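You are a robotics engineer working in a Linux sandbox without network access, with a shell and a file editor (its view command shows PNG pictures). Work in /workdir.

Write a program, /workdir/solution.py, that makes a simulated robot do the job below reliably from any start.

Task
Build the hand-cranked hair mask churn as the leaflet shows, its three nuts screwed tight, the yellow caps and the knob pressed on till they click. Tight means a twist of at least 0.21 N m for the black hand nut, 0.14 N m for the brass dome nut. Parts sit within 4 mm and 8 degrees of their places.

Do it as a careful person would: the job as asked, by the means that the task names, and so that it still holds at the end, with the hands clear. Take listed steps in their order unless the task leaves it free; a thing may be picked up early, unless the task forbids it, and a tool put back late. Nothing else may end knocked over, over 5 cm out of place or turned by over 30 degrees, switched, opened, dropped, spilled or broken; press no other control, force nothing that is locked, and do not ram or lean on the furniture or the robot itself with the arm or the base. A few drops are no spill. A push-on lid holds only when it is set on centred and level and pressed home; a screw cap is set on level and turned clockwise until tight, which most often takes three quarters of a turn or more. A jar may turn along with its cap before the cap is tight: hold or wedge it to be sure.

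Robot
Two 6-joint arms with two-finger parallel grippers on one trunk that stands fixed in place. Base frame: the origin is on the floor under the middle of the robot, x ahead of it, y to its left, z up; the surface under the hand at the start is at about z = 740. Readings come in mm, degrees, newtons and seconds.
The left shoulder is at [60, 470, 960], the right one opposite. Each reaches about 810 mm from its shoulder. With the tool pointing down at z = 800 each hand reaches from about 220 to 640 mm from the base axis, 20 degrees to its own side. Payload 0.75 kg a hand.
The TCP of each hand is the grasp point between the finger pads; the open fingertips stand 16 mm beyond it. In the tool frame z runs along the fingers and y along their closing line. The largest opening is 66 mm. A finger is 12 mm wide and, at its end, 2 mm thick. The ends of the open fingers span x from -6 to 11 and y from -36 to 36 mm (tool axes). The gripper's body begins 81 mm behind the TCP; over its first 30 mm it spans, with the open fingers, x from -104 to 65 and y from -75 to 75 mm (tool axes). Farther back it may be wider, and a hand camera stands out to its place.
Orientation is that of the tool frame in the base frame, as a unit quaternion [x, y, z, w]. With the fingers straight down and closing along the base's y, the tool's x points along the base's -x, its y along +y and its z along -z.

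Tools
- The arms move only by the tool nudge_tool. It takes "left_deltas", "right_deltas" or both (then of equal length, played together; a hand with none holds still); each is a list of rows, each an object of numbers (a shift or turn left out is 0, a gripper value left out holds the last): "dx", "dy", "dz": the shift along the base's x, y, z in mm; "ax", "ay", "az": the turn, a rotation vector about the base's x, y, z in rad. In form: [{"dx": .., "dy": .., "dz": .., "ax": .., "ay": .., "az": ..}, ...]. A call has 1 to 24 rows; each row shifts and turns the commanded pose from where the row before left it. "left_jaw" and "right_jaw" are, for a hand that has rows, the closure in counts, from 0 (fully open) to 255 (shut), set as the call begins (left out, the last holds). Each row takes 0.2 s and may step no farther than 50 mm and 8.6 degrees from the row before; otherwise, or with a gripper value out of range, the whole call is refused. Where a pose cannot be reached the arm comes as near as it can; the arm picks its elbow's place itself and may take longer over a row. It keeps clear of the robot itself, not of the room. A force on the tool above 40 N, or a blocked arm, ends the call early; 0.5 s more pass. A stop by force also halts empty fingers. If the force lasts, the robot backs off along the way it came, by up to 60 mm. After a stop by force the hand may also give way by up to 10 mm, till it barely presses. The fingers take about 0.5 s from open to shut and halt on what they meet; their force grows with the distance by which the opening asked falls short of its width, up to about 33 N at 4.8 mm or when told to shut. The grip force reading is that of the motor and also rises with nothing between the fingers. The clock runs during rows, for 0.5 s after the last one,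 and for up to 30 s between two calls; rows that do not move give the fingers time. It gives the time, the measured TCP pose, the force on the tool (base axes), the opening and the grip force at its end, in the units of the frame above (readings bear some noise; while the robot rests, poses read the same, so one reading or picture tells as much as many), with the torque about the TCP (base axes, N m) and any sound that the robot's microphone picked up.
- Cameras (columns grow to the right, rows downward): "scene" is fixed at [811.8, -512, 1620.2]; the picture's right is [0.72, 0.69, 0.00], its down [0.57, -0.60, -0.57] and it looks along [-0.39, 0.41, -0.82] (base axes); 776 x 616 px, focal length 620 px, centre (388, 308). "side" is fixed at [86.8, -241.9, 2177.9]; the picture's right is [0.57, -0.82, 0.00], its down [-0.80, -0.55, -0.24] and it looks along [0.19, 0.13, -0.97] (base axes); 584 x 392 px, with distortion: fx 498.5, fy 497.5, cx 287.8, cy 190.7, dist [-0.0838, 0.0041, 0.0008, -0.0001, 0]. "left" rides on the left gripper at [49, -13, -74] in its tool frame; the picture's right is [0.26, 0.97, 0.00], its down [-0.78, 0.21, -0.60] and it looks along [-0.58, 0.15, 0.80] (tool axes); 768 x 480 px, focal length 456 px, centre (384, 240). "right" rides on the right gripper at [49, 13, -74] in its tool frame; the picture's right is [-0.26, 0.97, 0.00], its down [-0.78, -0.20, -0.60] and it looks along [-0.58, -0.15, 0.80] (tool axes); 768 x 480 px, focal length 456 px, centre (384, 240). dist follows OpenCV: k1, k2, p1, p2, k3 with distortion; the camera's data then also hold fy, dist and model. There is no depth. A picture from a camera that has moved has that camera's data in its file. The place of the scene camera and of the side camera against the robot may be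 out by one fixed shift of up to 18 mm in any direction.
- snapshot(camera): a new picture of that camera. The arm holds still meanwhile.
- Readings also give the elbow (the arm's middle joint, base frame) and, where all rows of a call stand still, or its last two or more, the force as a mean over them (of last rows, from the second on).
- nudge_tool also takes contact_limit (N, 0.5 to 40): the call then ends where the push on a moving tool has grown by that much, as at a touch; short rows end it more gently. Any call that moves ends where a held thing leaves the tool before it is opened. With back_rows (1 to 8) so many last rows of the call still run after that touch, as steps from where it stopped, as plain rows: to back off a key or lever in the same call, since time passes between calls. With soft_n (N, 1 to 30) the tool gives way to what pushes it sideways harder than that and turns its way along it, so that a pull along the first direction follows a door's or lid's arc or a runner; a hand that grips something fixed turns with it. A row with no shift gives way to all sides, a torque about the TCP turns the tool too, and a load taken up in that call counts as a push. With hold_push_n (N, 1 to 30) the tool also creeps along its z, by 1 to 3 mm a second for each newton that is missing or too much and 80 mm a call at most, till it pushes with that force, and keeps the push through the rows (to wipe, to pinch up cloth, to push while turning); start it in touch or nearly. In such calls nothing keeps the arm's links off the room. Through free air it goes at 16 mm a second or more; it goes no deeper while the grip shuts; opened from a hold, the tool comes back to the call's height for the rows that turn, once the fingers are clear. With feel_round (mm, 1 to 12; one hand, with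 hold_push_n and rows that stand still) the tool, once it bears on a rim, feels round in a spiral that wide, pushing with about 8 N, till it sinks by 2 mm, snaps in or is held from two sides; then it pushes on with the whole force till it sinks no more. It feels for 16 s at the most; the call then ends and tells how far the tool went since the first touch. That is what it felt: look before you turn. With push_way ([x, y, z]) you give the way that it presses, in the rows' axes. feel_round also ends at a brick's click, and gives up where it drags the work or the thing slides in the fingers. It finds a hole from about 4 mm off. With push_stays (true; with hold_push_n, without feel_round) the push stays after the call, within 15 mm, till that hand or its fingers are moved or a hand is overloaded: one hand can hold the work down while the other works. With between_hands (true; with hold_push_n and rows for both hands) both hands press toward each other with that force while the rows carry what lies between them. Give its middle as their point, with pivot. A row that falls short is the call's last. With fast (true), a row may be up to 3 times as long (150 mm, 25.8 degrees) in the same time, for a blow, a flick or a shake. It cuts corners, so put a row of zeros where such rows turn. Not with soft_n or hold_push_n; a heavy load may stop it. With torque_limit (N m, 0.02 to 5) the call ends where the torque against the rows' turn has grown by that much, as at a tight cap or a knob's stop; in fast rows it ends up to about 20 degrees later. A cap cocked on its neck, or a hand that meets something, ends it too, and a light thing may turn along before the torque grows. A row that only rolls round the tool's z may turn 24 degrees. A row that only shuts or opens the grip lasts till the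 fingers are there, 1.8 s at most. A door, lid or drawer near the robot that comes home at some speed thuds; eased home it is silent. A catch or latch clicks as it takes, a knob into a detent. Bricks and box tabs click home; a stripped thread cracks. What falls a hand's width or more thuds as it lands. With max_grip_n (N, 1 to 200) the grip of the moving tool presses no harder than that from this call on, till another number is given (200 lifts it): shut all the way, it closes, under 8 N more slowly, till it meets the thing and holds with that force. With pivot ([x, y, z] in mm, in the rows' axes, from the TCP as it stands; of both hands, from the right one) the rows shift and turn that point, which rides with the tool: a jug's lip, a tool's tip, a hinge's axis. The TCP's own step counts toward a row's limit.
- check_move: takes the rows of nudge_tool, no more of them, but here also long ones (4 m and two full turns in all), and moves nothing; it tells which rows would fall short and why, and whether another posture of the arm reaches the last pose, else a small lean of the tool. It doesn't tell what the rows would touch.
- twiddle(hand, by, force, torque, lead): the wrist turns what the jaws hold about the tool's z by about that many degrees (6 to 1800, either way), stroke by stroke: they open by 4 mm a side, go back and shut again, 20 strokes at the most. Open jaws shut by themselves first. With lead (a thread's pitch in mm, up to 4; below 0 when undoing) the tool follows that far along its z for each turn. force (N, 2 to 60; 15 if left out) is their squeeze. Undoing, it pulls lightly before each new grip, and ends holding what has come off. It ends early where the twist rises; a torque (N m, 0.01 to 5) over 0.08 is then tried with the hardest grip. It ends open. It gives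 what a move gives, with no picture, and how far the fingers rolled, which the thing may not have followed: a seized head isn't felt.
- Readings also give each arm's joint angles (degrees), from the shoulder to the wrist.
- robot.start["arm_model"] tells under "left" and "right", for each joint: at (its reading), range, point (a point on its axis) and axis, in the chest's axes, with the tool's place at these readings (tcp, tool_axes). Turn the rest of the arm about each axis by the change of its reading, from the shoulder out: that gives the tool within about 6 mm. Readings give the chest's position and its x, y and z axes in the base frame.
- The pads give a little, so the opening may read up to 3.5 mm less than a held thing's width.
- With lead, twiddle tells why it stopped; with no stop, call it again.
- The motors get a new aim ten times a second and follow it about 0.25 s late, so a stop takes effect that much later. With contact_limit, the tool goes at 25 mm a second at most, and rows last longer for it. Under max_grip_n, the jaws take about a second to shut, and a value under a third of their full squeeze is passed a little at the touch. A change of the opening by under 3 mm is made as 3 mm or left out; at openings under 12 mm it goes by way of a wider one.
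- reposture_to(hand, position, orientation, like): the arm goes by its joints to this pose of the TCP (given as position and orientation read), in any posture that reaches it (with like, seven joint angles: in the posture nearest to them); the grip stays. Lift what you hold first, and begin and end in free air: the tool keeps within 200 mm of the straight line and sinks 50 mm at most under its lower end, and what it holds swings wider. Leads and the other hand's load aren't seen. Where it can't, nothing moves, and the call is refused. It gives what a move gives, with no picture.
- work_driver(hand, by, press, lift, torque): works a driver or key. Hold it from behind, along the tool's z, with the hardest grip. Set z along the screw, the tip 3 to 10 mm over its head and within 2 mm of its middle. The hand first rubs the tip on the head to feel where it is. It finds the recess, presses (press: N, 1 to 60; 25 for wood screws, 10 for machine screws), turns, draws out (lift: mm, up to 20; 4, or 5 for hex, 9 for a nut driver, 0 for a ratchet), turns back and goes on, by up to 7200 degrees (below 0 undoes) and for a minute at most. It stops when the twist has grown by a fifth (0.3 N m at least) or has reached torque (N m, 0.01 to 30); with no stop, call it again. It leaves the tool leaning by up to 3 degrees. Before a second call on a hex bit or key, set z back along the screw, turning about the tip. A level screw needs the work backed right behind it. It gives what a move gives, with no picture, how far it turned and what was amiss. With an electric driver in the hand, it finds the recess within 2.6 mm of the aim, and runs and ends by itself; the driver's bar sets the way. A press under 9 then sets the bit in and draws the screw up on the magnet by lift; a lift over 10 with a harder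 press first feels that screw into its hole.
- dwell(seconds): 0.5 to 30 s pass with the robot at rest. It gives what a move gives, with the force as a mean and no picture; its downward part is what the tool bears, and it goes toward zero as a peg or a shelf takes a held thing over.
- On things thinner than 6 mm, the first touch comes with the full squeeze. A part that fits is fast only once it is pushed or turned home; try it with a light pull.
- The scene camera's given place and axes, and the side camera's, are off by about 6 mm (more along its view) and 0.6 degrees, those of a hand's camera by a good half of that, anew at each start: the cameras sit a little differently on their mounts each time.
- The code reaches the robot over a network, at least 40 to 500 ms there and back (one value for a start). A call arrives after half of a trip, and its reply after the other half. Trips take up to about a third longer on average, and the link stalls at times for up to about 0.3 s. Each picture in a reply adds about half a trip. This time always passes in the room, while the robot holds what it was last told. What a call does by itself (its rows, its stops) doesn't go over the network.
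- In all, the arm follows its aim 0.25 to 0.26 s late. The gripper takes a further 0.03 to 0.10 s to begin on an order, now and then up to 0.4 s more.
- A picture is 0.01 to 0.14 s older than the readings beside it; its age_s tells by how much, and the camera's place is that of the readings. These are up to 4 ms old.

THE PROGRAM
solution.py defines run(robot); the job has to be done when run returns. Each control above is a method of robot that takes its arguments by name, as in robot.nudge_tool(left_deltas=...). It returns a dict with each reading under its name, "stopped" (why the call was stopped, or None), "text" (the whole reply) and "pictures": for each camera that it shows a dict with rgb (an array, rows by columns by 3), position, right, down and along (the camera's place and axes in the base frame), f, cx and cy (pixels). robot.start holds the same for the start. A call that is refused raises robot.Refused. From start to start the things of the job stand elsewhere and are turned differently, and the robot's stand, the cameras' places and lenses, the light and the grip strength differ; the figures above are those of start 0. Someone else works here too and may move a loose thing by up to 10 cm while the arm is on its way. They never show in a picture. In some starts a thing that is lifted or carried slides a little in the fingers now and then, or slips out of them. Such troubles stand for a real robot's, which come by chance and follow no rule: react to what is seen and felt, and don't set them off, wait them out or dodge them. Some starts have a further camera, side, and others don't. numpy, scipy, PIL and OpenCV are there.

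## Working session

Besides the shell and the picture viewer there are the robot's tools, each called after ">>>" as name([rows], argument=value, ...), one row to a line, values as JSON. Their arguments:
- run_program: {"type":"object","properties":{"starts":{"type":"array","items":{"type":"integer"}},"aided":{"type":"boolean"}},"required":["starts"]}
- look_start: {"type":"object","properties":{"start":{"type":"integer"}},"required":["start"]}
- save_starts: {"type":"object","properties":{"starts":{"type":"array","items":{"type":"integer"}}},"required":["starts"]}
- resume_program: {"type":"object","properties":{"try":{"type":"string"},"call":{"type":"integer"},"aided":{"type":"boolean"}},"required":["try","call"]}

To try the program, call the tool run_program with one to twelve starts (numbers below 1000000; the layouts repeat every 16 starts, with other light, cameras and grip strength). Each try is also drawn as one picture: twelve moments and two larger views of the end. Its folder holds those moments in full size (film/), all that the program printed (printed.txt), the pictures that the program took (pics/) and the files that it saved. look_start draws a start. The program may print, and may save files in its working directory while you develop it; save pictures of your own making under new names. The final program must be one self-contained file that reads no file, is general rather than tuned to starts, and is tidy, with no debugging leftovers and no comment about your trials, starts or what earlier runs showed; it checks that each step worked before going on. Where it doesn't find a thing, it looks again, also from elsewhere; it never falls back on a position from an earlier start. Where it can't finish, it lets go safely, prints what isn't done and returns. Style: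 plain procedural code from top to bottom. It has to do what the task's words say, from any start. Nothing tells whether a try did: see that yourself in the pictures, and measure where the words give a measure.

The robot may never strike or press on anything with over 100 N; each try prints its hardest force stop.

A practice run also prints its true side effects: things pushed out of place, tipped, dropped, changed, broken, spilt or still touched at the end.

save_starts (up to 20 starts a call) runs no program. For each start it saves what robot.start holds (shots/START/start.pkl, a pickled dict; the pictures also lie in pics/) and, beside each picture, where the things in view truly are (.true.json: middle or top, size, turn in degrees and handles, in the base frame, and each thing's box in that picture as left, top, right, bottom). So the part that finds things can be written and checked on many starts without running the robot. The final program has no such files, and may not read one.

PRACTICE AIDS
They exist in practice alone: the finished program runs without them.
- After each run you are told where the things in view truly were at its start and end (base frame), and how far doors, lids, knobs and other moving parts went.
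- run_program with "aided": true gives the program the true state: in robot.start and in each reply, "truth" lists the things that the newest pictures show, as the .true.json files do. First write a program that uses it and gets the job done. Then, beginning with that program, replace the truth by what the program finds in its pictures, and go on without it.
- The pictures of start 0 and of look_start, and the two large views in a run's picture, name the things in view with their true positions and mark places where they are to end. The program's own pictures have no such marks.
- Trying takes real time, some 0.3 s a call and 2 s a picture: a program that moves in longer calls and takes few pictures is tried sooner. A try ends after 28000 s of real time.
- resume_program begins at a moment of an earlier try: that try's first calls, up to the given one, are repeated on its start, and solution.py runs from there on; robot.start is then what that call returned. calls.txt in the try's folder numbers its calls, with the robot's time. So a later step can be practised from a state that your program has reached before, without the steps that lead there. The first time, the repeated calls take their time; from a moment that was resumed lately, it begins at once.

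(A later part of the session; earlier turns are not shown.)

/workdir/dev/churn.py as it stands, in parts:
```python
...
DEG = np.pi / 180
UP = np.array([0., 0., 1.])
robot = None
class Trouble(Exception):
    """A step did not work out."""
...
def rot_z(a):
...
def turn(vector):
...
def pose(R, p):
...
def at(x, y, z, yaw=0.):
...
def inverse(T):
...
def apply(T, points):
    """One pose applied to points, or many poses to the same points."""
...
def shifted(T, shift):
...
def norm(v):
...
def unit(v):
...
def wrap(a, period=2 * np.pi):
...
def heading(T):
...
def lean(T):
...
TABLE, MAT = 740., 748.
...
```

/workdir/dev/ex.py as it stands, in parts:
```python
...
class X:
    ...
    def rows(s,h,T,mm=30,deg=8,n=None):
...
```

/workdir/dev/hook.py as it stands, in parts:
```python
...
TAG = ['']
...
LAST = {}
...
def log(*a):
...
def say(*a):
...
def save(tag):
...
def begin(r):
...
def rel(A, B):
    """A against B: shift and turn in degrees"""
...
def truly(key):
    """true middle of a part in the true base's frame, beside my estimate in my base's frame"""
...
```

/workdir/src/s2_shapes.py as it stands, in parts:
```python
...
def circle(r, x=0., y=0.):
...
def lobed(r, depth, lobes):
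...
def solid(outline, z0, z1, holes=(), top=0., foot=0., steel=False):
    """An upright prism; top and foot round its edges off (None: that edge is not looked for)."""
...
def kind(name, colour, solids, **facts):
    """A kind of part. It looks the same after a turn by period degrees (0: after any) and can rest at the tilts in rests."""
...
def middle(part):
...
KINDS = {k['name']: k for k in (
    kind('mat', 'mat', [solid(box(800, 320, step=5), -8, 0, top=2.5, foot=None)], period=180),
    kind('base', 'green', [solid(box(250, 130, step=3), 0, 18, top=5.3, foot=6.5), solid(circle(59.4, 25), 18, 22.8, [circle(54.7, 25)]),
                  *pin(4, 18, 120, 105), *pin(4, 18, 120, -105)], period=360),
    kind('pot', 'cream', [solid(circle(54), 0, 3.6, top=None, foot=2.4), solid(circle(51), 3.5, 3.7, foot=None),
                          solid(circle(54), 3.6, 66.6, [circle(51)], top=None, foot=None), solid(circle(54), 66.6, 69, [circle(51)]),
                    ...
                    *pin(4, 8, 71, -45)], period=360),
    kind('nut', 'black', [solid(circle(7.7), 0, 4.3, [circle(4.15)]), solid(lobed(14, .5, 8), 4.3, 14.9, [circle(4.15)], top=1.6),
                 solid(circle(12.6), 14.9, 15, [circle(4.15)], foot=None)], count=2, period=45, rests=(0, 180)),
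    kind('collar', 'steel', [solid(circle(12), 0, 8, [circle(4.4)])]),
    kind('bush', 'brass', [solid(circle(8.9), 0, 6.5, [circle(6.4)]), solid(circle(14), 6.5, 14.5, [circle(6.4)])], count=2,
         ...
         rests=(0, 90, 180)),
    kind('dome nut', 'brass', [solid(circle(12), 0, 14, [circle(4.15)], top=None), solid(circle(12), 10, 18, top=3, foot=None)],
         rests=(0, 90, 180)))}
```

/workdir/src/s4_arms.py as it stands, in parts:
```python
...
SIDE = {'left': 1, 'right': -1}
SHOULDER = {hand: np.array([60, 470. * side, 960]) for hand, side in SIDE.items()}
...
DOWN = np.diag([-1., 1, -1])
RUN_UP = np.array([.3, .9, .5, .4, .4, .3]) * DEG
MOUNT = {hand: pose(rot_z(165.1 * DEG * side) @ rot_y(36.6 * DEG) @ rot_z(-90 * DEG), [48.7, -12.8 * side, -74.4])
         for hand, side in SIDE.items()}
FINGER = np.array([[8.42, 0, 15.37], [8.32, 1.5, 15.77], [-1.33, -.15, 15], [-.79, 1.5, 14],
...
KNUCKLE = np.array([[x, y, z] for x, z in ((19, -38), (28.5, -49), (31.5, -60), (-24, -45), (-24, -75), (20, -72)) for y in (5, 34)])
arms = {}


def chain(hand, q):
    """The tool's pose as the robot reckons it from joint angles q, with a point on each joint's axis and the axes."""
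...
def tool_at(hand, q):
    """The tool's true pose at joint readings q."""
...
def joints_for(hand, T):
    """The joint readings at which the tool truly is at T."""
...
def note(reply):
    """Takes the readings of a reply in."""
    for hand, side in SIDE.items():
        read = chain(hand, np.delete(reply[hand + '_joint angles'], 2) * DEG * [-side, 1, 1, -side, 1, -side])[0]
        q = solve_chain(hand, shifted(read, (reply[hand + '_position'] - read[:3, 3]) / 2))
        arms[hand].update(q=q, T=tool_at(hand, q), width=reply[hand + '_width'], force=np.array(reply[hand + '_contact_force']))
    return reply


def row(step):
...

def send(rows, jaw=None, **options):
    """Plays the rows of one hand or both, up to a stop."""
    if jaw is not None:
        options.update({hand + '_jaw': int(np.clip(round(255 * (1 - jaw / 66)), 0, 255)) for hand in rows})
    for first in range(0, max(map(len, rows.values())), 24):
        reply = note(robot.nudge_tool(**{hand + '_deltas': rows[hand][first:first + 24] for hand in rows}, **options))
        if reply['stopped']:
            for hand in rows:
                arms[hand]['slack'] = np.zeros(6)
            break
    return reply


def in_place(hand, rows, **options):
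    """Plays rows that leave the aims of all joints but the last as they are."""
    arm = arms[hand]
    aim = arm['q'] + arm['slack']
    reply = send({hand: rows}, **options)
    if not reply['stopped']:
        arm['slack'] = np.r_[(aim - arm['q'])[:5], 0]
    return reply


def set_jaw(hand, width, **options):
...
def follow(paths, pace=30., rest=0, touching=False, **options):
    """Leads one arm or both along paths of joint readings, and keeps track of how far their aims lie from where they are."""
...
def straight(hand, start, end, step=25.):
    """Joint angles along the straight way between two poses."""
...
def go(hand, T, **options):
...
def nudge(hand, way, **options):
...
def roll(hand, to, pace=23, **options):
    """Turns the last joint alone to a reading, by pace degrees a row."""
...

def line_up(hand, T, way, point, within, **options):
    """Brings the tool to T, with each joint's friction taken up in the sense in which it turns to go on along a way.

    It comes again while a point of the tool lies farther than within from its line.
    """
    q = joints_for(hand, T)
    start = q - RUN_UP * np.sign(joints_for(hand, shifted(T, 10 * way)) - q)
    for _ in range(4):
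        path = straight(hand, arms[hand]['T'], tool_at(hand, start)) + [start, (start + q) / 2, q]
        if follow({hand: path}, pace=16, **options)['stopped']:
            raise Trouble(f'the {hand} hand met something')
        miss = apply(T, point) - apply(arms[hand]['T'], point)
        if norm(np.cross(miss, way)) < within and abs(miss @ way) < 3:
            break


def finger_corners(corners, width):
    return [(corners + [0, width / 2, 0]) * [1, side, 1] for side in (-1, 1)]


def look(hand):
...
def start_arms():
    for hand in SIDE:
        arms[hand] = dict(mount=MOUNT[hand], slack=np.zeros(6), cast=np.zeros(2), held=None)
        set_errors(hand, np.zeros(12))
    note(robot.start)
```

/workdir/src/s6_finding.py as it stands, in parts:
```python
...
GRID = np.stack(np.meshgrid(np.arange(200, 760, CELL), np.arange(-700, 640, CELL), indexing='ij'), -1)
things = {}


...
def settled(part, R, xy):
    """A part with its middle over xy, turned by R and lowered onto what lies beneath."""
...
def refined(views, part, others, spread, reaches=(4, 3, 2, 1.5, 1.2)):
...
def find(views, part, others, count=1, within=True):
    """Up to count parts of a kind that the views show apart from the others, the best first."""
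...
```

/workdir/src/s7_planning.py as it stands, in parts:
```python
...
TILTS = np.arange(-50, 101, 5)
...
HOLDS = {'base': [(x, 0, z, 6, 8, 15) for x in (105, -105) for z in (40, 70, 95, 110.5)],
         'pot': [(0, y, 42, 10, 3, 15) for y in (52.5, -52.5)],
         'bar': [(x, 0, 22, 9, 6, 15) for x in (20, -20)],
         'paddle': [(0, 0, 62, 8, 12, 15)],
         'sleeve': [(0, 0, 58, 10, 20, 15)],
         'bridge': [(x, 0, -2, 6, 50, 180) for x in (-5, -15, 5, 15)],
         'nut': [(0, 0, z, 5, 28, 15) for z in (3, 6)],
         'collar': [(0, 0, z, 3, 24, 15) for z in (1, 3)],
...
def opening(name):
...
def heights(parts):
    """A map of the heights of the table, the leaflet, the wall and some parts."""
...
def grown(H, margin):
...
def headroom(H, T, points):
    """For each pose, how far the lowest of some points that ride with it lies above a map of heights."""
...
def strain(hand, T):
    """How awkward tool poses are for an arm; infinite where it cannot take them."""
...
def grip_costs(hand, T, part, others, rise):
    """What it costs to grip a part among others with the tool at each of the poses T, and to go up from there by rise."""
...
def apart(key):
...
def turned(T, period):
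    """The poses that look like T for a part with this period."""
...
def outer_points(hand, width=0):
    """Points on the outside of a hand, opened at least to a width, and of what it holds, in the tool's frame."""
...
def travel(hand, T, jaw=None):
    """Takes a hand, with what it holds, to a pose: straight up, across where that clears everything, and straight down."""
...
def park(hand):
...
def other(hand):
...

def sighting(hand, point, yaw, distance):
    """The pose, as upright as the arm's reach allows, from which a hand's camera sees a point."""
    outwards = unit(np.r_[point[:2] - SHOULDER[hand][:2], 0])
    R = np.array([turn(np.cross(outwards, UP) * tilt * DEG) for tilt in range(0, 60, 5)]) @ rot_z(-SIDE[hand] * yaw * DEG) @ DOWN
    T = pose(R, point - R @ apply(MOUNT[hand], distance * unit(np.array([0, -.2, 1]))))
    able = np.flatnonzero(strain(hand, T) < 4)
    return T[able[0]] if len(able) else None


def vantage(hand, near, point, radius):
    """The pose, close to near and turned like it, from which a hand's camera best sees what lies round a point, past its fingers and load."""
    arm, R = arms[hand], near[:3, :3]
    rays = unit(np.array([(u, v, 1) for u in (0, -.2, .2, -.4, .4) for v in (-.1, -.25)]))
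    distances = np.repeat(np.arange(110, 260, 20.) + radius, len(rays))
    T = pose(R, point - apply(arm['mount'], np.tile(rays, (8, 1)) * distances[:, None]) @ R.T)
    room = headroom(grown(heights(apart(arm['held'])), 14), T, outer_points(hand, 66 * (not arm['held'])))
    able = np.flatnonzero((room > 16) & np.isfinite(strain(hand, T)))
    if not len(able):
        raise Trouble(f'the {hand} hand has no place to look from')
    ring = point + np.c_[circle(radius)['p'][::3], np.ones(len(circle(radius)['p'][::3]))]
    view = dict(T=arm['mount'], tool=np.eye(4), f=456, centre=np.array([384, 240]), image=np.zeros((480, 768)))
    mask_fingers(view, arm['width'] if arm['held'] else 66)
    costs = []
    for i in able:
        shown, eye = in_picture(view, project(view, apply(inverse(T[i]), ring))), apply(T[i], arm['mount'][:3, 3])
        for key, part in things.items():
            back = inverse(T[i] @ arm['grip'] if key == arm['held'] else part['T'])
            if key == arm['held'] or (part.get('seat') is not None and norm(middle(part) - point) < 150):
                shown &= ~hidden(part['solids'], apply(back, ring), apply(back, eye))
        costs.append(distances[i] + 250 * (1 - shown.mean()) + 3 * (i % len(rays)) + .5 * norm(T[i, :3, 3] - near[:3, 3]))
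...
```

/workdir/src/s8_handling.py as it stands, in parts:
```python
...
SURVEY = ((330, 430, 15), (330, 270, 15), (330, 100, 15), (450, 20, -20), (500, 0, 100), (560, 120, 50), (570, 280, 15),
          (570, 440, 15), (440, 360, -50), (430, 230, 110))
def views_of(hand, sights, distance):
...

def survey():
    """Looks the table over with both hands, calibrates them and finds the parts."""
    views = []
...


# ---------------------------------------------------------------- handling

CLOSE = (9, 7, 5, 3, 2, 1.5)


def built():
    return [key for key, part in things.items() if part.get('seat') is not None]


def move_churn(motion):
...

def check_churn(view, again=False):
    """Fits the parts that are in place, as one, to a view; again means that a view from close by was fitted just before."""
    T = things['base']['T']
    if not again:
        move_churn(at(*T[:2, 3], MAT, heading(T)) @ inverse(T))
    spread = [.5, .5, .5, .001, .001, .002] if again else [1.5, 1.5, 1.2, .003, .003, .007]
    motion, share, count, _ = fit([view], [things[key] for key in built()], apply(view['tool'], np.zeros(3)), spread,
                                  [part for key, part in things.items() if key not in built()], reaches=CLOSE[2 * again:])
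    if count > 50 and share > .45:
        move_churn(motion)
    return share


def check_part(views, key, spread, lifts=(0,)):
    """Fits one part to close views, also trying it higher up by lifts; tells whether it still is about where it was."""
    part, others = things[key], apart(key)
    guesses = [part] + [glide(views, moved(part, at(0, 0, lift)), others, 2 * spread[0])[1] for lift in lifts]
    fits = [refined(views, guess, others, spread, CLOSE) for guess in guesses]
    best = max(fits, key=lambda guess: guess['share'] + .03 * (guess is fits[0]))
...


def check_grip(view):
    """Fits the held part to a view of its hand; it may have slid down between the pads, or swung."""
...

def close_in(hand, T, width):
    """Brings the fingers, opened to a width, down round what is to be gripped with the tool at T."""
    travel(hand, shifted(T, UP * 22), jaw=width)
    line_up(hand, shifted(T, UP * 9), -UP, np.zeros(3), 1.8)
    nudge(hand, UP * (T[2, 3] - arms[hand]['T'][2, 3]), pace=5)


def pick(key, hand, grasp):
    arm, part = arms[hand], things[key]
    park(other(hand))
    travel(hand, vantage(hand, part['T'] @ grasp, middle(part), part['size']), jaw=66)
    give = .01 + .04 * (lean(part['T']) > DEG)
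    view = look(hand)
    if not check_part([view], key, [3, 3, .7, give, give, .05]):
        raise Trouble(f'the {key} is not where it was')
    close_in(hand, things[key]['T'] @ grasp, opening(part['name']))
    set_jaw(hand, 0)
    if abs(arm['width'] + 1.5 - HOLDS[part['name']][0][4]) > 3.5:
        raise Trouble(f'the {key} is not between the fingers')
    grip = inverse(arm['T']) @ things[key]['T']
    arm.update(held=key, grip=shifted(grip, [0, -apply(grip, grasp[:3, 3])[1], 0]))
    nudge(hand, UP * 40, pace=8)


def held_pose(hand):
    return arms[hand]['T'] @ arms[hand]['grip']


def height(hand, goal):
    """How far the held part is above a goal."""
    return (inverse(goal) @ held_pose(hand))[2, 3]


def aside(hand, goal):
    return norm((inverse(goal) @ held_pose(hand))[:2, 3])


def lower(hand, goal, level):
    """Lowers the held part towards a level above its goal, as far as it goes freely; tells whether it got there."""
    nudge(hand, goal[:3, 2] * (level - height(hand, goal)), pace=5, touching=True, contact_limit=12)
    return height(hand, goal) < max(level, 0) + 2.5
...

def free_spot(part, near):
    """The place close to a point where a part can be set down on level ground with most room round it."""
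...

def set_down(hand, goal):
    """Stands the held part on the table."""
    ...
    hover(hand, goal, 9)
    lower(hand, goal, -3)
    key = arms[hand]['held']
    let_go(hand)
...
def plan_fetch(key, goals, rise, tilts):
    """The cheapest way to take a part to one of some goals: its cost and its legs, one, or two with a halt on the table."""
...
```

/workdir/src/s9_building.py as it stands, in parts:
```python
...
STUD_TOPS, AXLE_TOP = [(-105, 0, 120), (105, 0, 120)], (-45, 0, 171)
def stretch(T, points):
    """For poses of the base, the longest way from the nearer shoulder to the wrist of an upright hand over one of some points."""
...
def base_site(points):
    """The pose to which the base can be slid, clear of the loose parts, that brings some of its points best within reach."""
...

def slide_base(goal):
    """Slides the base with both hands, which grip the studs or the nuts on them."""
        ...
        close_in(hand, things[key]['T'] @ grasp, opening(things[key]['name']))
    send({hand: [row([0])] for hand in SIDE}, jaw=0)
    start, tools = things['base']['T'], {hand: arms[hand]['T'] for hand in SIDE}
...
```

View /tmp/a.png

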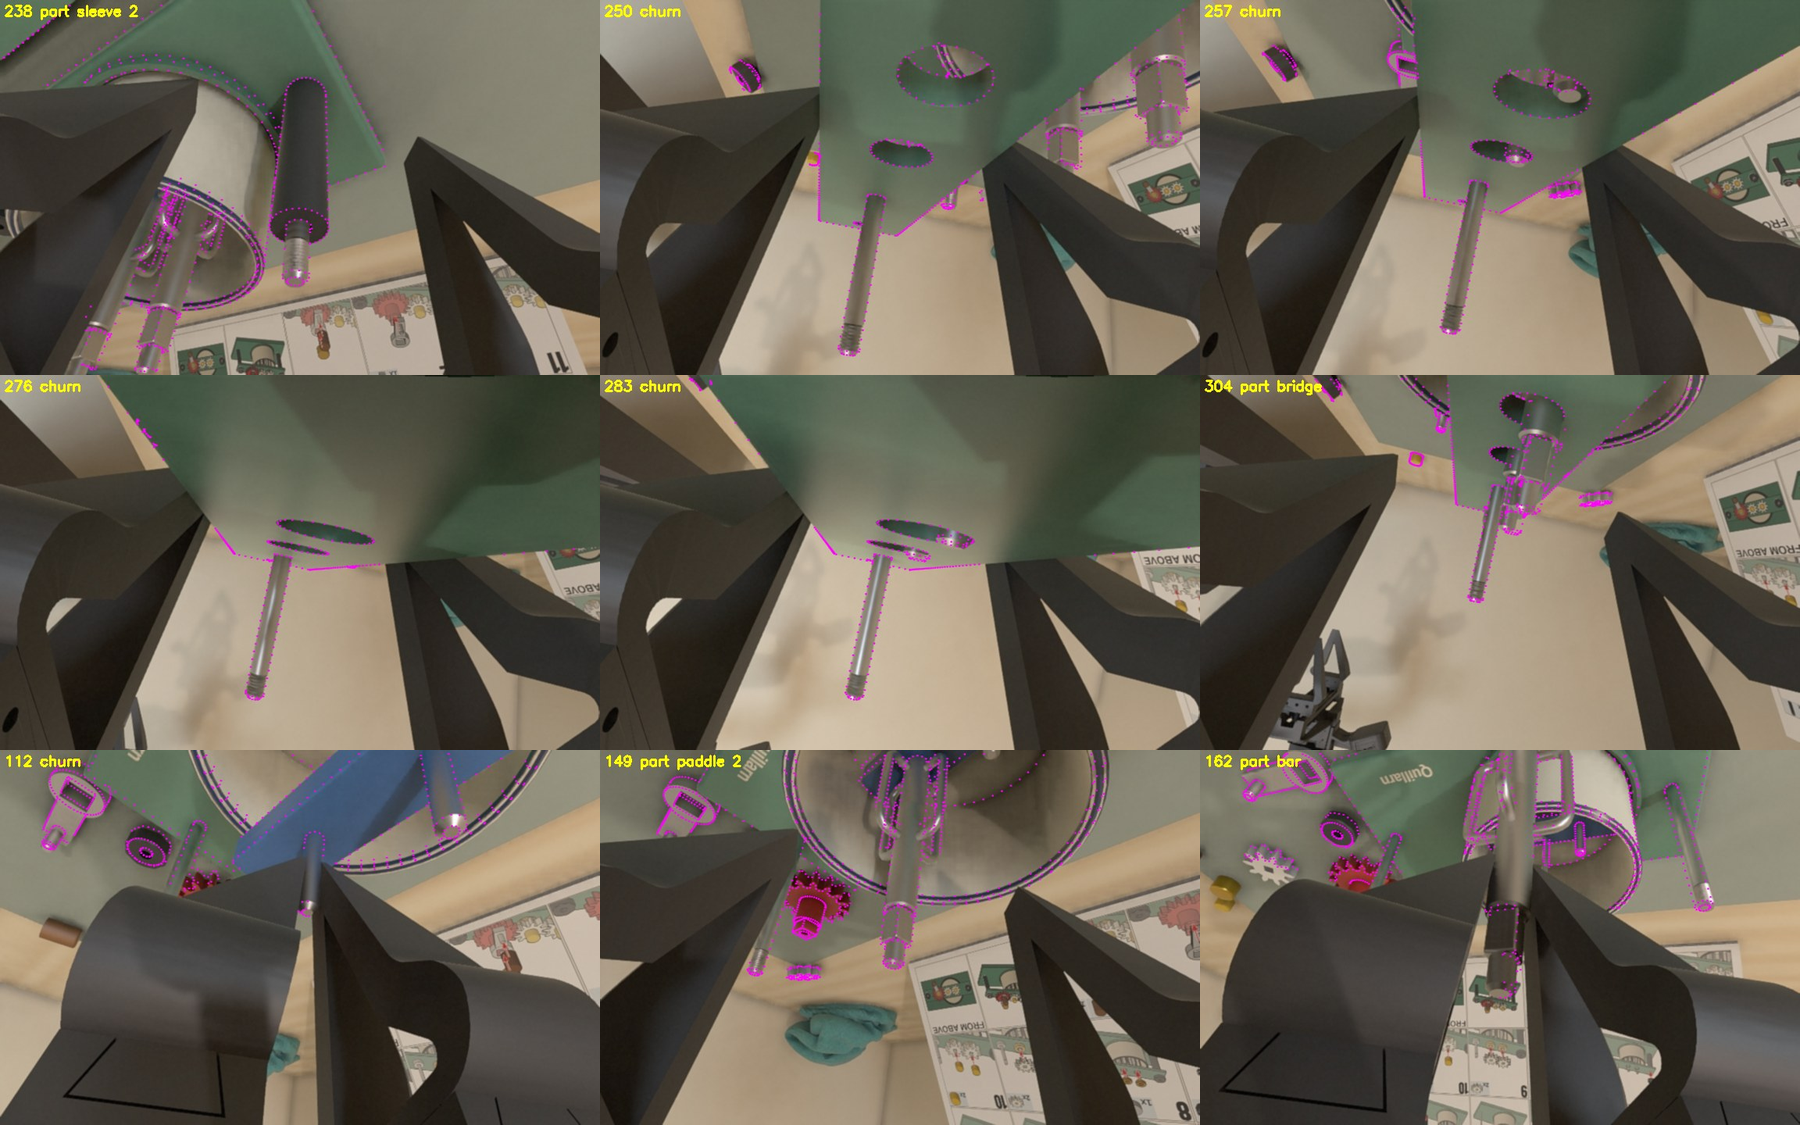

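```bash
cd /workdir; python3 - <<'E'
import re
def sub(f,a,b,n=1):
    s=open(f).read(); assert a in s,(f,a); open(f,'w').write(s.replace(a,b) if n==0 else s.replace(a,b,n))
def cut(f,a,b,new):
    s=open(f).read(); i=s.index(a); j=s.index(b,i) if b else len(s); open(f,'w').write(s[:i]+new+s[j:])
cut('src/s2_shapes.py',"    kind('nut', 'black'","    kind('collar'","""    kind('nut', 'black', [solid(circle(7.7), 0, 4, [circle(4.3)]), solid(lobed(14.5, .5, 8), 4, 15.9, [circle(4.3)], top=1.7, foot=1.25),
                 solid(circle(13.07), 15.9, 16, [circle(4.3)], foot=None)], count=2, period=45, rests=(0, 180)),
""")
sub('src/s2_shapes.py',"solid(circle(12), 0, 14, [circle(4.15)], top=None), solid(circle(12), 10, 18, top=3, foot=None)","solid(circle(11.8), 0, 14, [circle(4.3)], top=None), solid(circle(11.8), 10, 17, top=2.7, foot=None)")
sub('src/s7_planning.py',"'nut': [(0, 0, z, 5, 28, 15) for z in (3, 6)]","'nut': [(0, 0, z, 5, 29, 15) for z in (4, 6)]")

f='src/s4_arms.py'
sub(f,"RUN_UP = np.array([.3, .9, .5, .4, .4, .3]) * DEG\n","RUN_UP = np.array([.3, .9, .5, .4, .4, .3]) * DEG\nSTIFFNESS = np.array([2, 5.3, 3.5, 1.2, 2.1, 1]) * 1000 / DEG\n")
cut(f,"def send(","def in_place",'''def send(rows, jaw=None, **options):
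    """Plays the rows of one hand or both, up to a stop, and notices when a held part is gone."""
    if jaw is not None:
        options.update({hand + '_jaw': int(np.clip(round(255 * (1 - jaw / 66)), 0, 255)) for hand in rows})
    for first in range(0, max(map(len, rows.values())), 24):
        reply = note(robot.nudge_tool(**{hand + '_deltas': rows[hand][first:first + 24] for hand in rows}, **options))
        for hand in rows:
            arm = arms[hand]
            if reply['stopped']:
                arm['slack'] = np.zeros(6)
            if arm['held'] and (arm['width'] < 1 or 'left the tool' in (reply['stopped'] or '')):
                key, arm['held'] = arm['held'], None
                things[key].update(T=arm['T'] @ arm['grip'], lost=True)
                raise Trouble(f'the {key} has slipped out of the {hand} hand')
        if reply['stopped']:
            break
    return reply


''')
cut(f,"def line_up(","def finger_corners",'''def line_up(hand, T, way, points, within, run_up):
    """Brings the tool to T, with each joint's friction taken up in the sense in which it turns to go on along a way.

    It comes again, making up for the mean of its misses, while some points of the tool lie farther than within from their lines.
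    """
    arm, q = arms[hand], joints_for(hand, T)
    start = q - run_up * RUN_UP * np.sign(joints_for(hand, shifted(T, 10 * way)) - q)
    for count in range(1, 7):
        path = straight(hand, arm['T'], tool_at(hand, start)) + list(np.linspace(start, q, 4 * run_up + 1)) + [q]
        if follow({hand: path}, pace=16)['stopped']:
            raise Trouble(f'the {hand} hand met something')
        miss = apply(T, points) - apply(arm['T'], points)
        if norm(np.cross(miss, way)).max() < within and np.abs(miss @ way).max() < 3:
            break
        arm['slack'] = arm['slack'] + (1 - 1 / count) * (q - arm['q'])


def bear(hand, T, force):
    """Aims the tool at T, and beyond by as much as its joints give under a straight downward push with that force."""
    q = joints_for(hand, T)
    read, points, axes = chain(hand, q)
    torques = (np.cross(apply(read, [0, 0, 12]) - points, -force * UP) * axes).sum(1)
    return follow({hand: [q + torques / STIFFNESS]}, pace=3, rest=3, touching=True)


''')
sub(f,"arms = {}\n","arms, things = {}, {}\n")
sub('src/s6_finding.py',"things = {}\n","")

f='src/s7_planning.py'
cut(f,"def sighting(","def vantage",'''def sighting(hand, point, yaw, distance):
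    """The pose, as upright as the arm's reach allows, from which a hand's camera sees a point from a distance or a little more."""
    outwards = unit(np.r_[point[:2] - SHOULDER[hand][:2], 0])
    R = np.array([turn(np.cross(outwards, UP) * tilt * DEG) for tilt in range(0, 60, 5)]) @ rot_z(-SIDE[hand] * yaw * DEG) @ DOWN
    H = grown(heights(list(things.values())), 14)
    for more in (0, 30, 60):
        T = pose(R, point - R @ apply(MOUNT[hand], (distance + more) * unit(np.array([0, -.2, 1]))))
        able = np.flatnonzero((strain(hand, T) < 4) & (headroom(H, T, outer_points(hand, 66)) > 16))
        if len(able):
            return T[able[0]]
    return None


''')

f='src/s8_handling.py'
sub(f,"""def survey():""",'''def table_sights(hand, yaw_by=0):
    return [(np.array([x, y * SIDE[hand], MAT]), yaw + yaw_by) for x, y, yaw in SURVEY]


def survey():''')
sub(f,"""    for hand, side in SIDE.items():
        own = views_of(hand, [(np.array([x, y * side, MAT]), yaw) for x, y, yaw in SURVEY], 320)""","""    for hand in SIDE:
        own = views_of(hand, table_sights(hand), 320)""")
cut(f,"def check_churn(","def check_part",'''def check_churn(view, again=False):
    """Fits the firm parts of the churn, as one, to a view; again means that a view from close by was fitted just before."""
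    T = things['base']['T']
    if not again:
        move_churn(at(*T[:2, 3], MAT, heading(T)) @ inverse(T))
    firm = [key for key in built() if things[key]['name'] not in PLAY]
    tries = [([.5, .5, .5, .001, .001, .002], CLOSE[2:])] if again else [([1.5, 1.5, 1.2, .003, .003, .007], CLOSE),
                                                                         ([7, 7, 1.2, .003, .003, .04], (30, 22, 16, 12, *CLOSE))]
    for spread, reaches in tries:
        motion, share, count, _ = fit([view], [things[key] for key in firm], view['tool'][:3, 3], spread,
                                      [part for key, part in things.items() if key not in firm], reaches=reaches)
        if count > 50 and share > .42:
            move_churn(motion)
            return True
    return False


''')
sub(f,"CLOSE = (9, 7, 5, 3, 2, 1.5)\n",'''CLOSE = (9, 7, 5, 3, 2, 1.5)
# How far the parts that are free to move in their seats may have shifted and turned there.
PLAY = {'bar': [1.5, 1.5, .1, .003, .003, .04], 'paddle': [1, 1, .1, .012, .012, .05], 'gear': [.7, .7, .1, .01, .01, .07],
        'cap': [.7, .7, .1, .01, .01, .01], 'big gear': [.4, .4, .1, .01, .01, .07], 'crank': [.7, .7, .1, .01, .01, .06],
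        'knob': [1.5, 1.5, .1, .01, .01, .01]}
''')
cut(f,"def close_in(","def free_spot",'''def close_in(hand, T, width):
    """Brings the fingers, opened to a width, down round what is to be gripped with the tool at T."""
    travel(hand, shifted(T, UP * 22), jaw=width)
    line_up(hand, shifted(T, UP * 9), -UP, np.zeros(3), 1.8, 1)
    nudge(hand, UP * (T[2, 3] - arms[hand]['T'][2, 3]), pace=4, contact_limit=15)


def pick(key, hand, grasp):
    arm, part = arms[hand], things[key]
    park(other(hand))
    travel(hand, vantage(hand, part['T'] @ grasp, middle(part), part['size']), jaw=66)
    give = .01 + .04 * (lean(part['T']) > DEG)
    view = look(hand)
    part['lost'] = True
    if not check_part([view], key, [3, 3, .7, give, give, .05]):
        raise Trouble(f'the {key} is not where it was')
    close_in(hand, things[key]['T'] @ grasp, opening(part['name']))
    set_jaw(hand, 0, max_grip_n=200)
    if abs(arm['width'] + 1 - HOLDS[part['name']][0][4]) > 3.2:
        raise Trouble(f'the {key} is not between the fingers')
    grip = inverse(arm['T']) @ things[key]['T']
    arm.update(held=key, grip=shifted(grip, [0, -apply(grip, grasp[:3, 3])[1], 0]))
    things[key]['lost'] = False
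    nudge(hand, UP * 40, pace=8)


def held_pose(hand):
    return arms[hand]['T'] @ arms[hand]['grip']


def height(hand, goal):
    """How far the held part is above a goal."""
    return (inverse(goal) @ held_pose(hand))[2, 3]


def fitting_points(part):
    """The points of a part that have to meet their goal."""
    return np.array([(-105, 0, 0), (105, 0, 0)] if part['name'] == 'bridge' else [(0, 0, 0)])


def aside(hand, goal):
    points = fitting_points(things[arms[hand]['held']])
    return norm((apply(inverse(goal) @ held_pose(hand), points) - points)[:, :2]).max()


def lower(hand, goal, level):
    """Lowers the held part to a level above its goal, as far as it goes freely; tells whether it got there."""
    for beyond in (0, 3, 3, 3):
        before = height(hand, goal)
        nudge(hand, goal[:3, 2] * (level - beyond - before), pace=2.5 if before - level < 50 else 5, rest=1, touching=True, contact_limit=9)
        if height(hand, goal) < level + 2 or before - height(hand, goal) < 1:
            break
    return height(hand, goal) < level + 2.5


def hover(hand, goal, level):
    """Lines the held part up at a level above its goal."""
    grip = arms[hand]['grip']
    points = apply(grip, fitting_points(things[arms[hand]['held']]))
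    line_up(hand, goal @ at(0, 0, level) @ inverse(grip), -goal[:3, 2], points, .9, 2)


def feel_round(hand):
    """Lets the held part, which bears on a rim, feel round for its hole."""
    send({hand: [row([0])] * 2}, hold_push_n=8, push_way=[0, 0, -1], feel_round=4)
    arms[hand]['slack'] = np.zeros(6)


def let_go(hand):
    """Eases the push off and opens the fingers a little."""
    arm = arms[hand]
    nudge(hand, np.zeros(3))
    for _ in range(5):
        if arm['force'][2] > 6:
            send({hand: [row([0, 0, (arm['force'][2] - 3) / 2.2])]})
    key, arm['held'] = arm['held'], None
    things[key]['T'] = held_pose(hand)
    set_jaw(hand, opening(things[key]['name']))


''')
sub(f,"    lower(hand, goal, -3)\n","    lower(hand, goal, -1)\n")
sub(f,'''# ---------------------------------------------------------------- handling
''','''def rounds_of_views(point):
    """Ever more views: first round a point, then of the whole table, then of the whole table from other sides."""
    ring = [(point + [x, y, 0], yaw) for x, y, yaw in ((0, 0, 15), (-70, 0, 60), (0, 70, -30), (70, 0, 40), (0, -70, 0))]
    views = []
    for sights in ([ring, ring], map(table_sights, SIDE), [table_sights(hand, 35) for hand in SIDE]):
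        for hand, own in zip(SIDE, sights):
            views += views_of(hand, [sight for sight in own if sight[0][1] * SIDE[hand] > -110], 290)
            park(hand)
        yield views


def search(key, near):
    """Finds a loose part anew."""
    part = KINDS[key.removesuffix(' 2')]
    for views in rounds_of_views(np.r_[near[:2], MAT]):
        found = find(views, part, apart(key))
        if found and found[0]['score'] > .42:
            things[key] = found[0]
            return
    raise Trouble(f'the {key} is nowhere to be seen')


# ---------------------------------------------------------------- handling
''')
sub('src/s9_building.py',"def slide_base(goal):",'''def bring_within_reach(points):
    """Slides the base, where that helps upright hands to get over some of its points."""
    site, now = base_site(points), stretch(things['base']['T'], points)
    if now > 575 and stretch(site, points) < now - 4:
        slide_base(site)


def slide_base(goal):''')
sub('src/s9_building.py',"send({hand: [row([0])] for hand in SIDE}, jaw=0)","send({hand: [row([0])] for hand in SIDE}, jaw=0, max_grip_n=200)")
E
cat > src/sa_steps.py <<'E'
# ---------------------------------------------------------------- building

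# The leaflet's steps: the kind of part, its seat on the base (x, y, z, yaw in degrees), the kind of part that it goes on,
# and how far above its seat it meets that.
STEPS = (('pot', (25, 0, 18, 0), 'base', 5), ('bar', (25, 0, 21.7, 0), 'base', 66),
         ('paddle', (5, 0, 34, 0), 'bar', 28), ('paddle', (45, 0, 34, 0), 'bar', 28),
         ('sleeve', (-105, 0, 18, 0), 'base', 102), ('sleeve', (105, 0, 18, 0), 'base', 102),
         ('bridge', (0, 0, 100, 0), 'base', 37),
         ('nut', (-105, 0, 108, 0), 'base', 12), ('nut', (105, 0, 108, 0), 'base', 12),
         ('collar', (-45, 0, 108, 0), 'base', 63), ('bush', (5, 0, 101.5, 0), 'paddle', 33), ('bush', (45, 0, 101.5, 0), 'paddle', 33),
         ('gear', (5, 0, 116, 90), 'paddle', 21), ('gear', (45, 0, 116, 0), 'paddle', 21),
         ('cap', (5, 0, 129, 0), 'paddle', 8), ('cap', (45, 0, 129, 0), 'paddle', 8),
         ('big gear', (-45, 0, 116, 0), 'base', 55), ('crank', (-45, 0, 150, 90), 'big gear', 21),
         ('dome nut', (-45, 0, 160, 0), 'base', 11), ('knob', (-45, 45, 160, 0), 'crank', 16))
# The steps in degrees by which parts with squares or teeth are turned till they drop in.
TURNS = {'gear': 6, 'big gear': 4, 'crank': 4}
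# The twist to which nuts are tightened, how far above their seats their threads begin, and how far the wrist swings to either side.
TIGHT, THREAD, SWING = {'nut': .3, 'dome nut': .22}, 6, 150 * DEG


def nearest_built(name, seat):
    return min((key for key in built() if things[key]['name'] == name), key=lambda key: norm((things[key]['seat'] - seat)[:3, 3]))


def goal_on(host, seat):
    """Where a seat is, going by where the part is that carries it."""
    return things[host]['T'] @ inverse(things[host]['seat']) @ seat


def off_seat(key, seat):
    """A part's pose as seen from a seat."""
    return inverse(things['base']['T'] @ seat) @ things[key]['T']


def snap(key):
    """Puts a built part in the middle of its seat, turned as it is."""
    part = things[key]
    part['T'] = things['base']['T'] @ part['seat'] @ at(0, 0, 0, heading(off_seat(key, part['seat'])))


def fetch(name, seat, rise):
    """Takes up a loose part of a kind; gives the hand, and the seat turned as the part is to come on it."""
    goals = turned(things['base']['T'] @ seat, KINDS[name]['period'])
    tilts = np.zeros(1) if name in TIGHT else TILTS
    plans = {key: plan_fetch(key, goals, rise, tilts) for key, part in things.items() if part['name'] == name and key not in built()}
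    key = min(plans, key=lambda key: plans[key][0])
    cost, legs = plans[key]
    if not np.isfinite(cost):
        raise Trouble(f'no hand can bring the {key} to its place')
    for leg in legs:
        _, hand, grasp, goal = leg
        pick(key, hand, grasp)
        if leg is not legs[-1]:
            set_down(hand, goal)
    return hand, inverse(things['base']['T']) @ goal


def watch(hand):
    """Lets the free hand look at the churn and the held part, and takes the churn to lie against that part as it shows."""
    key, helper = arms[hand]['held'], other(hand)
    stud = max(apply(things['base']['T'], STUD_TOPS), key=lambda point: point[1] * SIDE[helper])
    for view in views_of(helper, [(stud, 50)], 250):
        if check_churn(view):
            seen = refined([view], things[key], apart(key), [3, 3, 3, .02, .02, .02], CLOSE)
            if seen['share'] > .4:
                move_churn(things[key]['T'] @ inverse(seen['T']))


def aim(hand, host, seat, entry):
    """Looks at the host and the held part, and lines that up just above where they meet; gives the goal."""
    arm, goal = arms[hand], goal_on(host, seat)
    blind = arm['held'] == 'bridge'
    if not blind:
        travel(hand, vantage(hand, goal @ at(0, 0, entry + 20) @ inverse(arm['grip']), apply(goal, [0, 0, entry]), 15))
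        view = look(hand)
        check_grip(view)
        if not check_churn(view):
            raise Trouble('the churn is not where it was')
        if things[host]['name'] in PLAY:
            check_part([view], host, PLAY[things[host]['name']])
    travel(hand, goal_on(host, seat) @ at(0, 0, entry + 24) @ inverse(arm['grip']))
    for again in range(4):
        hover(hand, goal_on(host, seat), entry + 8)
        view = look(hand)
        check_grip(view)
        if blind:
            watch(hand)
        elif not again:
            check_churn(view, again=True)
        goal = goal_on(host, seat)
        if aside(hand, goal) < 1 and height(hand, goal) > entry + 2:
            break
    return goal


def enter(hand, goal, level):
    """Lowers the held part to a level, and feels round for the way where it is held up; tells whether it got there."""
    for _ in range(3):
        if lower(hand, goal, level):
            return True
        check_grip(look(hand))
        before = height(hand, goal)
        if before < level + 2.5:
            return True
        feel_round(hand)
        if height(hand, goal) > before - 1.5:
            return False
    return lower(hand, goal, level)


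def shift_to(hand, goal, within):
    """Moves the held part, with what it draws along, close to a goal."""
    for _ in range(5):
        if aside(hand, goal) > within:
            go(hand, goal @ inverse(arms[hand]['grip']), rest=1)


def mesh(hand, goal, place, entry):
    """Lowers a part with a square or teeth, turning it to and fro till it drops in, and then turns it as its place is turned."""
    arm = arms[hand]
    if not enter(hand, goal, entry - 7):
        return False
    for count in (1, -1, 2, -2, 3, 0):
        if lower(hand, goal, .5):
            break
        nudge(hand, UP * 4)
        go(hand, goal @ at(0, 0, height(hand, goal), count * TURNS[things[arm['held']]['name']] * DEG) @ inverse(arm['grip']), touching=True)
    else:
        if not enter(hand, goal, .5):
            return False
    askew = wrap(heading(place) - heading(held_pose(hand)))
    if abs(askew) > 3 * DEG:
        go(hand, held_pose(hand) @ at(0, 0, 0, askew) @ inverse(arm['grip']), touching=True)
    return True


def press(hand, goal, entry):
    """Presses the held part on its pin; tells whether it clicked."""
    if not enter(hand, goal, entry - 4):
        return False
    for force in (8, 14, 20, 26, 32):
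        T = arms[hand]['T']
        if 'click' in bear(hand, shifted(T, (goal - held_pose(hand))[:3, 3] * [1, 1, 0]), force)['text']:
            return True
    return False


def settle(hand, goal, seat, entry):
    """Brings the held part from above its goal into its seat, a nut to the start of its thread; tells whether it got there."""
    name, place = things[arms[hand]['held']]['name'], things['base']['T'] @ seat
    if name in TURNS:
        return mesh(hand, goal, place, entry)
    if name in ('cap', 'knob'):
        return press(hand, goal, entry)
    if name == 'bush':
        if not enter(hand, goal, 9.5):
            return False
        goal = place
        shift_to(hand, goal @ at(0, 0, 9.5), 1)
    if not enter(hand, goal, THREAD if name in TIGHT else .5):
        return False
    if name in ('bar', 'paddle'):
        shift_to(hand, place @ at(0, 0, 1.5), 1.1)
    if name in TIGHT:
        bear(hand, arms[hand]['T'], 3)
        roll(hand, SWING, torque_limit=.15)
    return True


def tighten(hand, key, seat):
    """Turns a nut that sits on its thread, stroke by stroke, till it is tight."""
    arm, name = arms[hand], things[key]['name']
    width, snug = HOLDS[name][0][4] + 9, False
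    for _ in range(14):
        roll(hand, -SWING)
        view = look(hand)
        check_churn(view)
        if not check_part([view], key, [1, 1, 1.5, .005, .005, .15], (0, -2.5, 2.5)):
            raise Trouble(f'the {key} is not on its thread')
        T = pose(rot_z(heading(arm['T'] @ pose(DOWN, np.zeros(3)))) @ DOWN, things[key]['T'][:3, 3] + 20 * UP)
        miss = (T - arm['T'])[:3, 3]
        if norm(miss[:2]) > 1.8 or abs(miss[2]) > 2.5:
            close_in(hand, T, width)
        if not snug:
            set_jaw(hand, 0, max_grip_n=12)
            snug = bool(roll(hand, SWING - 20 * DEG, pace=16, torque_limit=.12)['stopped'])
        if snug:
            set_jaw(hand, 0, max_grip_n=200)
            tight = roll(hand, min(SWING, arm['q'][5] + 45 * DEG), pace=1, torque_limit=TIGHT[name])['stopped']
            if tight:
                set_jaw(hand, width)
                return
            snug = arm['q'][5] > SWING - 2 * DEG
        set_jaw(hand, width)
    raise Trouble(f'the {key} does not get tight')


def verify(hand, key, seat):
    """Looks whether a part that was let go sits in its seat, and enters it as built."""
    part = things[key]
    part.update(T=things['base']['T'] @ seat @ at(0, 0, 0, heading(off_seat(key, seat))), lost=True)
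    travel(hand, vantage(hand, arms[hand]['T'], middle(part), min(part['size'], 40)), jaw=66)
    view = look(hand)
    part['seat'] = seat
    check_churn(view)
    found = check_part([view], key, [2, 2, 1.5, .015, .015, .06], (0, 3, 6))
    off = off_seat(key, seat)
    things[key].update(lost=not found, seat=None)
    if not found or off[2, 3] > 3 or norm(off[:2, 3]) > 4 or lean(off) > 6 * DEG:
        raise Trouble(f'the {key} does not sit in its place')
    things[key]['seat'] = seat
    snap(key)
    if part['name'] in PLAY:
        check_part([view], key, PLAY[part['name']])


def install(name, place, host_name, entry):
    if name in ('pot', *TIGHT):
        bring_within_reach([AXLE_TOP] + STUD_TOPS * (name != 'dome nut'))
    seat = at(*place[:3], place[3] * DEG)
    host = nearest_built(host_name, seat)
    hand, seat = fetch(name, seat, entry + 25)
    key = arms[hand]['held']
    for _ in range(3):
        goal = aim(hand, host, seat, entry)
        if settle(hand, goal, seat, entry):
            break
        nudge(hand, UP * (entry + 15 - height(hand, goal)), pace=8)
    else:
        raise Trouble(f'the {key} does not go into its place')
    let_go(hand)
    park(other(hand))
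    if name in TIGHT:
        tighten(hand, key, seat)
    verify(hand, key, seat)
    if name == 'bush':
        snap(host)


def recover():
    """Frees both hands, and finds anew what is not known to be where it was."""
    for hand, arm in arms.items():
        if arm['held']:
            part = things[arm['held']]
            set_down(hand, plan_halt(hand))
        elif arm['width'] < 60:
            set_jaw(hand, min(arm['width'] + 14, 66))
        park(hand)
    for key in [key for key, part in things.items() if part.get('lost')]:
        search(key, middle(things[key]))


def plan_halt(hand):
    """A free place on the table where a hand can stand what it holds."""
    arm = arms[hand]
    part = things[arm['held']]
    goals = np.vstack([turned(settled(part, np.eye(3), free_spot(part, np.array([x, y * SIDE[hand]])))['T'], 0)
                       for x, y in ((320, 200), (450, 250), (350, 350))])
    return goals[grip_costs(hand, goals @ inverse(arm['grip']), dict(part, T=goals[0]), apart(arm['held']), 30).argmin()]
E
cat > dev/hook2.py <<'E'
def _a(_, r, hand, key, seat): say('verify', key, round(things[key].get('share', 0), 2), truly(key))
wrap_fn('verify', _a)
def _a(_, goal, hand, host, seat, entry):
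    key = arms[hand]['held']; things[key]['T'] = held_pose(hand); log('aimed', key, hand, off(hand, goal), truly(key), '| host', truly(host) if host != 'base' else '', '| cam', (inverse(things['base']['T']) @ arms[hand]['T'] @ arms[hand]['mount'])[:3, 3] - (inverse(things['base']['T']) @ held_pose(hand))[:3, 3])
wrap_fn('aim', _a)
def _a(q, r, hand, to, **k): log('roll', round((arms[hand]['q'][5] - q[5]) / DEG, 1), (arms[hand]['q'] - q)[:5] / DEG, 'M', r[hand + '_moment'], 'tilt', round(180 - lean(arms[hand]['T']) / DEG, 1), r['stopped'] or '')
wrap_fn('roll', _a, lambda hand, to, **k: arms[hand]['q'])
def where(hand): return (inverse(things['base']['T']) @ held_pose(hand))[:3, 3]
def _a(s, r, hand): log('felt', s, '->', where(hand))
wrap_fn('feel_round', _a, where)
def _a(s, r, hand, T, force): log('bear', force, where(hand), arms[hand]['force'])
wrap_fn('bear', _a)
def _a(s, r, hand, goal, within): log('shifted', off(hand, goal))
wrap_fn('shift_to', _a)
def _a(T, r, hand): log('watch', rel(things['base']['T'], T))
wrap_fn('watch', _a, lambda hand: things['base']['T'])
def _a(T, r, goal): say('slid', T[:3, 3], goal[:3, 3], things['base']['T'][:3, 3], round(stretch(things['base']['T'], STUD_TOPS)), round(stretch(things['base']['T'], [AXLE_TOP])))
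wrap_fn('slide_base', _a, lambda goal: things['base']['T'])
def _a(T, r, key, near): say('found', key, round(things[key]['score'], 2), middle(things[key]), 'tilt', round(lean(things[key]['T']) / DEG), 'was', near)
wrap_fn('search', _a)
E
python3 - <<'E'
s=open('/workdir/dev/hook.py').read()
s=s.replace("""def _a(T, s, view, again=False): log('churn', np.round(s, 2), rel""","""_fit = fit
def fit(*a, **k):
    r = _fit(*a, **k); LAST['fit'] = (round(float(r[1]), 2), r[2]); return r
def _a(T, s, view, again=False): log('churn', s, LAST['fit'], rel""")
open('/workdir/dev/hook.py','w').write(s)
E
cat > dev/x20.py <<'E'
def run(r):
    begin(r); start_arms(); TAG[0]='survey'; survey(); TAG[0]=''
    say({k:round(float(p.get('score',0)),2) for k,p in things.items()}); things['base']['seat']=np.eye(4); save('survey')
    for i,s in enumerate(STEPS):
        for attempt in range(2):
            try:
                install(*s); save(str(i)); break
            except Trouble as e:
                say('TROUBLE', e)
                if s[0] in TIGHT and not any(a['held'] for a in arms.values()) and 'thread' in str(e) + ' ' or 'tight' in str(e):
                    for k,p in things.items():
                        if p['name']==s[0] and p['T'][2,3]>800: p.update(seat=at(*s[1][:3]),lost=False)
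                    recover(); break
                try: recover()
                except Trouble as e: say('NO RECOVERY', e); return
        else:
            if i<7: return
E
python3 build.py dev/hook.py dev/hook2.py dev/x20.py; python3 -c "import solution"
```

```text
Traceback (most recent call last):
  File "<string>", line 1, in <module>
    import solution
  File "/workdir/solution.py", line 1861, in <module>
    wrap_fn('verify', _a)
    ^^^^^^^
NameError: name 'wrap_fn' is not defined
```

>>> run_program(starts=[2,5], aided=true)

```text
start 2: the program crashed; ended at 0 s after 0 calls; force stops 0; side effects: none; picture: runs/030_start2/film.png
truly, at the start (base frame, mm): churn base middle [493.0, 10.0, 808.0], turned -90.0 degrees; enamel pot middle [564.0, 219.0, 783.0], turned -155.0 degrees; pivot bar middle [603.0, 408.0, 768.0], turned 16.0 degrees; wire paddle middle [341.0, 165.0, 800.0], turned -2.0 degrees; black sleeve middle [408.0, 360.0, 789.0], turned -90.0 degrees; brass bush middle [325.0, 224.0, 755.0], turned -72.0 degrees; small gear middle [483.0, -288.0, 754.0], turned -128.0 degrees; wire paddle middle [341.0, 441.0, 792.0], turned -174.0 degrees; black sleeve middle [343.0, 360.0, 789.0], turned -90.0 degrees; brass bush middle [551.0, 354.0, 755.0], turned 180.0 degrees; small gear middle [624.0, -389.0, 752.0], turned -6.0 degrees; green bridge middle [353.0, 10.0, 791.0], turned -90.0 degrees; steel collar middle [295.0, -35.0, 751.0], turned -144.0 degrees; big gear middle [522.0, -204.0, 770.0], turned -94.0 degrees; crank arm middle [403.0, -195.0, 761.0], turned -90.0 degrees; yellow shaft cap middle [534.0, -417.0, 747.0], turned -21.0 degrees
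truly, at the end (base frame, mm): churn base middle [493.0, 10.0, 808.0], turned -90.0 degrees; enamel pot middle [564.0, 219.0, 783.0], turned -155.0 degrees; pivot bar middle [603.0, 408.0, 768.0], turned 16.0 degrees; wire paddle middle [341.0, 165.0, 800.0], turned -2.0 degrees; black sleeve middle [408.0, 360.0, 789.0], turned -90.0 degrees; brass bush middle [325.0, 224.0, 755.0], turned -72.0 degrees; small gear middle [483.0, -288.0, 754.0], turned -128.0 degrees; wire paddle middle [341.0, 441.0, 792.0], turned -174.0 degrees; black sleeve middle [343.0, 360.0, 789.0], turned -90.0 degrees; brass bush middle [551.0, 354.0, 755.0], turned 180.0 degrees; small gear middle [624.0, -389.0, 752.0], turned -6.0 degrees; green bridge middle [353.0, 10.0, 791.0], turned -90.0 degrees; steel collar middle [295.0, -35.0, 751.0], turned -144.0 degrees; big gear middle [522.0, -204.0, 770.0], turned -94.0 degrees; crank arm middle [403.0, -195.0, 761.0], turned -90.0 degrees; yellow shaft cap middle [534.0, -417.0, 747.0], turned -21.0 degrees
Traceback (most recent call last):
  File "solution.py", line 1861, in <module>
    wrap_fn('verify', _a)
    ^^^^^^^
NameError: name 'wrap_fn' is not defined

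start 5: the program crashed; ended at 0 s after 0 calls; force stops 0; side effects: none; picture: runs/030_start5/film.png
truly, at the start (base frame, mm): churn base middle [493.0, 10.0, 808.0], turned -90.0 degrees; enamel pot middle [550.0, 232.0, 783.0], turned -90.0 degrees; pivot bar middle [577.0, 434.0, 765.0], turned -58.0 degrees; wire paddle middle [417.0, 180.0, 800.0], turned 151.0 degrees; black sleeve middle [408.0, 360.0, 789.0], turned -90.0 degrees; brass bush middle [288.0, 216.0, 751.0], turned 172.0 degrees; small gear middle [512.0, -416.0, 746.0], turned 15.0 degrees; wire paddle middle [475.0, 369.0, 800.0], turned 96.0 degrees; black sleeve middle [343.0, 360.0, 789.0], turned -90.0 degrees; brass bush middle [306.0, 283.0, 755.0], turned -168.0 degrees; small gear middle [605.0, -369.0, 754.0], turned -176.0 degrees; green bridge middle [353.0, 10.0, 791.0], turned -90.0 degrees; steel collar middle [493.0, -244.0, 752.0], turned -144.0 degrees; big gear middle [558.0, -195.0, 770.0], turned -90.0 degrees; crank arm middle [451.0, -182.0, 761.0], turned -163.0 degrees; yellow shaft cap middle [357.0, -373.0, 755.0], turned 115.0 degrees
truly, at the end (base frame, mm): churn base middle [493.0, 10.0, 808.0], turned -90.0 degrees; enamel pot middle [550.0, 232.0, 783.0], turned -90.0 degrees; pivot bar middle [577.0, 434.0, 765.0], turned -58.0 degrees; wire paddle middle [417.0, 180.0, 800.0], turned 151.0 degrees; black sleeve middle [408.0, 360.0, 789.0], turned -90.0 degrees; brass bush middle [288.0, 216.0, 751.0], turned 172.0 degrees; small gear middle [512.0, -416.0, 746.0], turned 15.0 degrees; wire paddle middle [475.0, 369.0, 800.0], turned 96.0 degrees; black sleeve middle [343.0, 360.0, 789.0], turned -90.0 degrees; brass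 bush middle [306.0, 283.0, 755.0], turned -168.0 degrees; small gear middle [605.0, -369.0, 754.0], turned -176.0 degrees; green bridge middle [353.0, 10.0, 791.0], turned -90.0 degrees; steel collar middle [493.0, -244.0, 752.0], turned -144.0 degrees; big gear middle [558.0, -195.0, 770.0], turned -90.0 degrees; crank arm middle [451.0, -182.0, 761.0], turned -163.0 degrees; yellow shaft cap middle [357.0, -373.0, 755.0], turned 115.0 degrees
Traceback (most recent call last):
  File "solution.py", line 1861, in <module>
    wrap_fn('verify', _a)
    ^^^^^^^
NameError: name 'wrap_fn' is not defined
```

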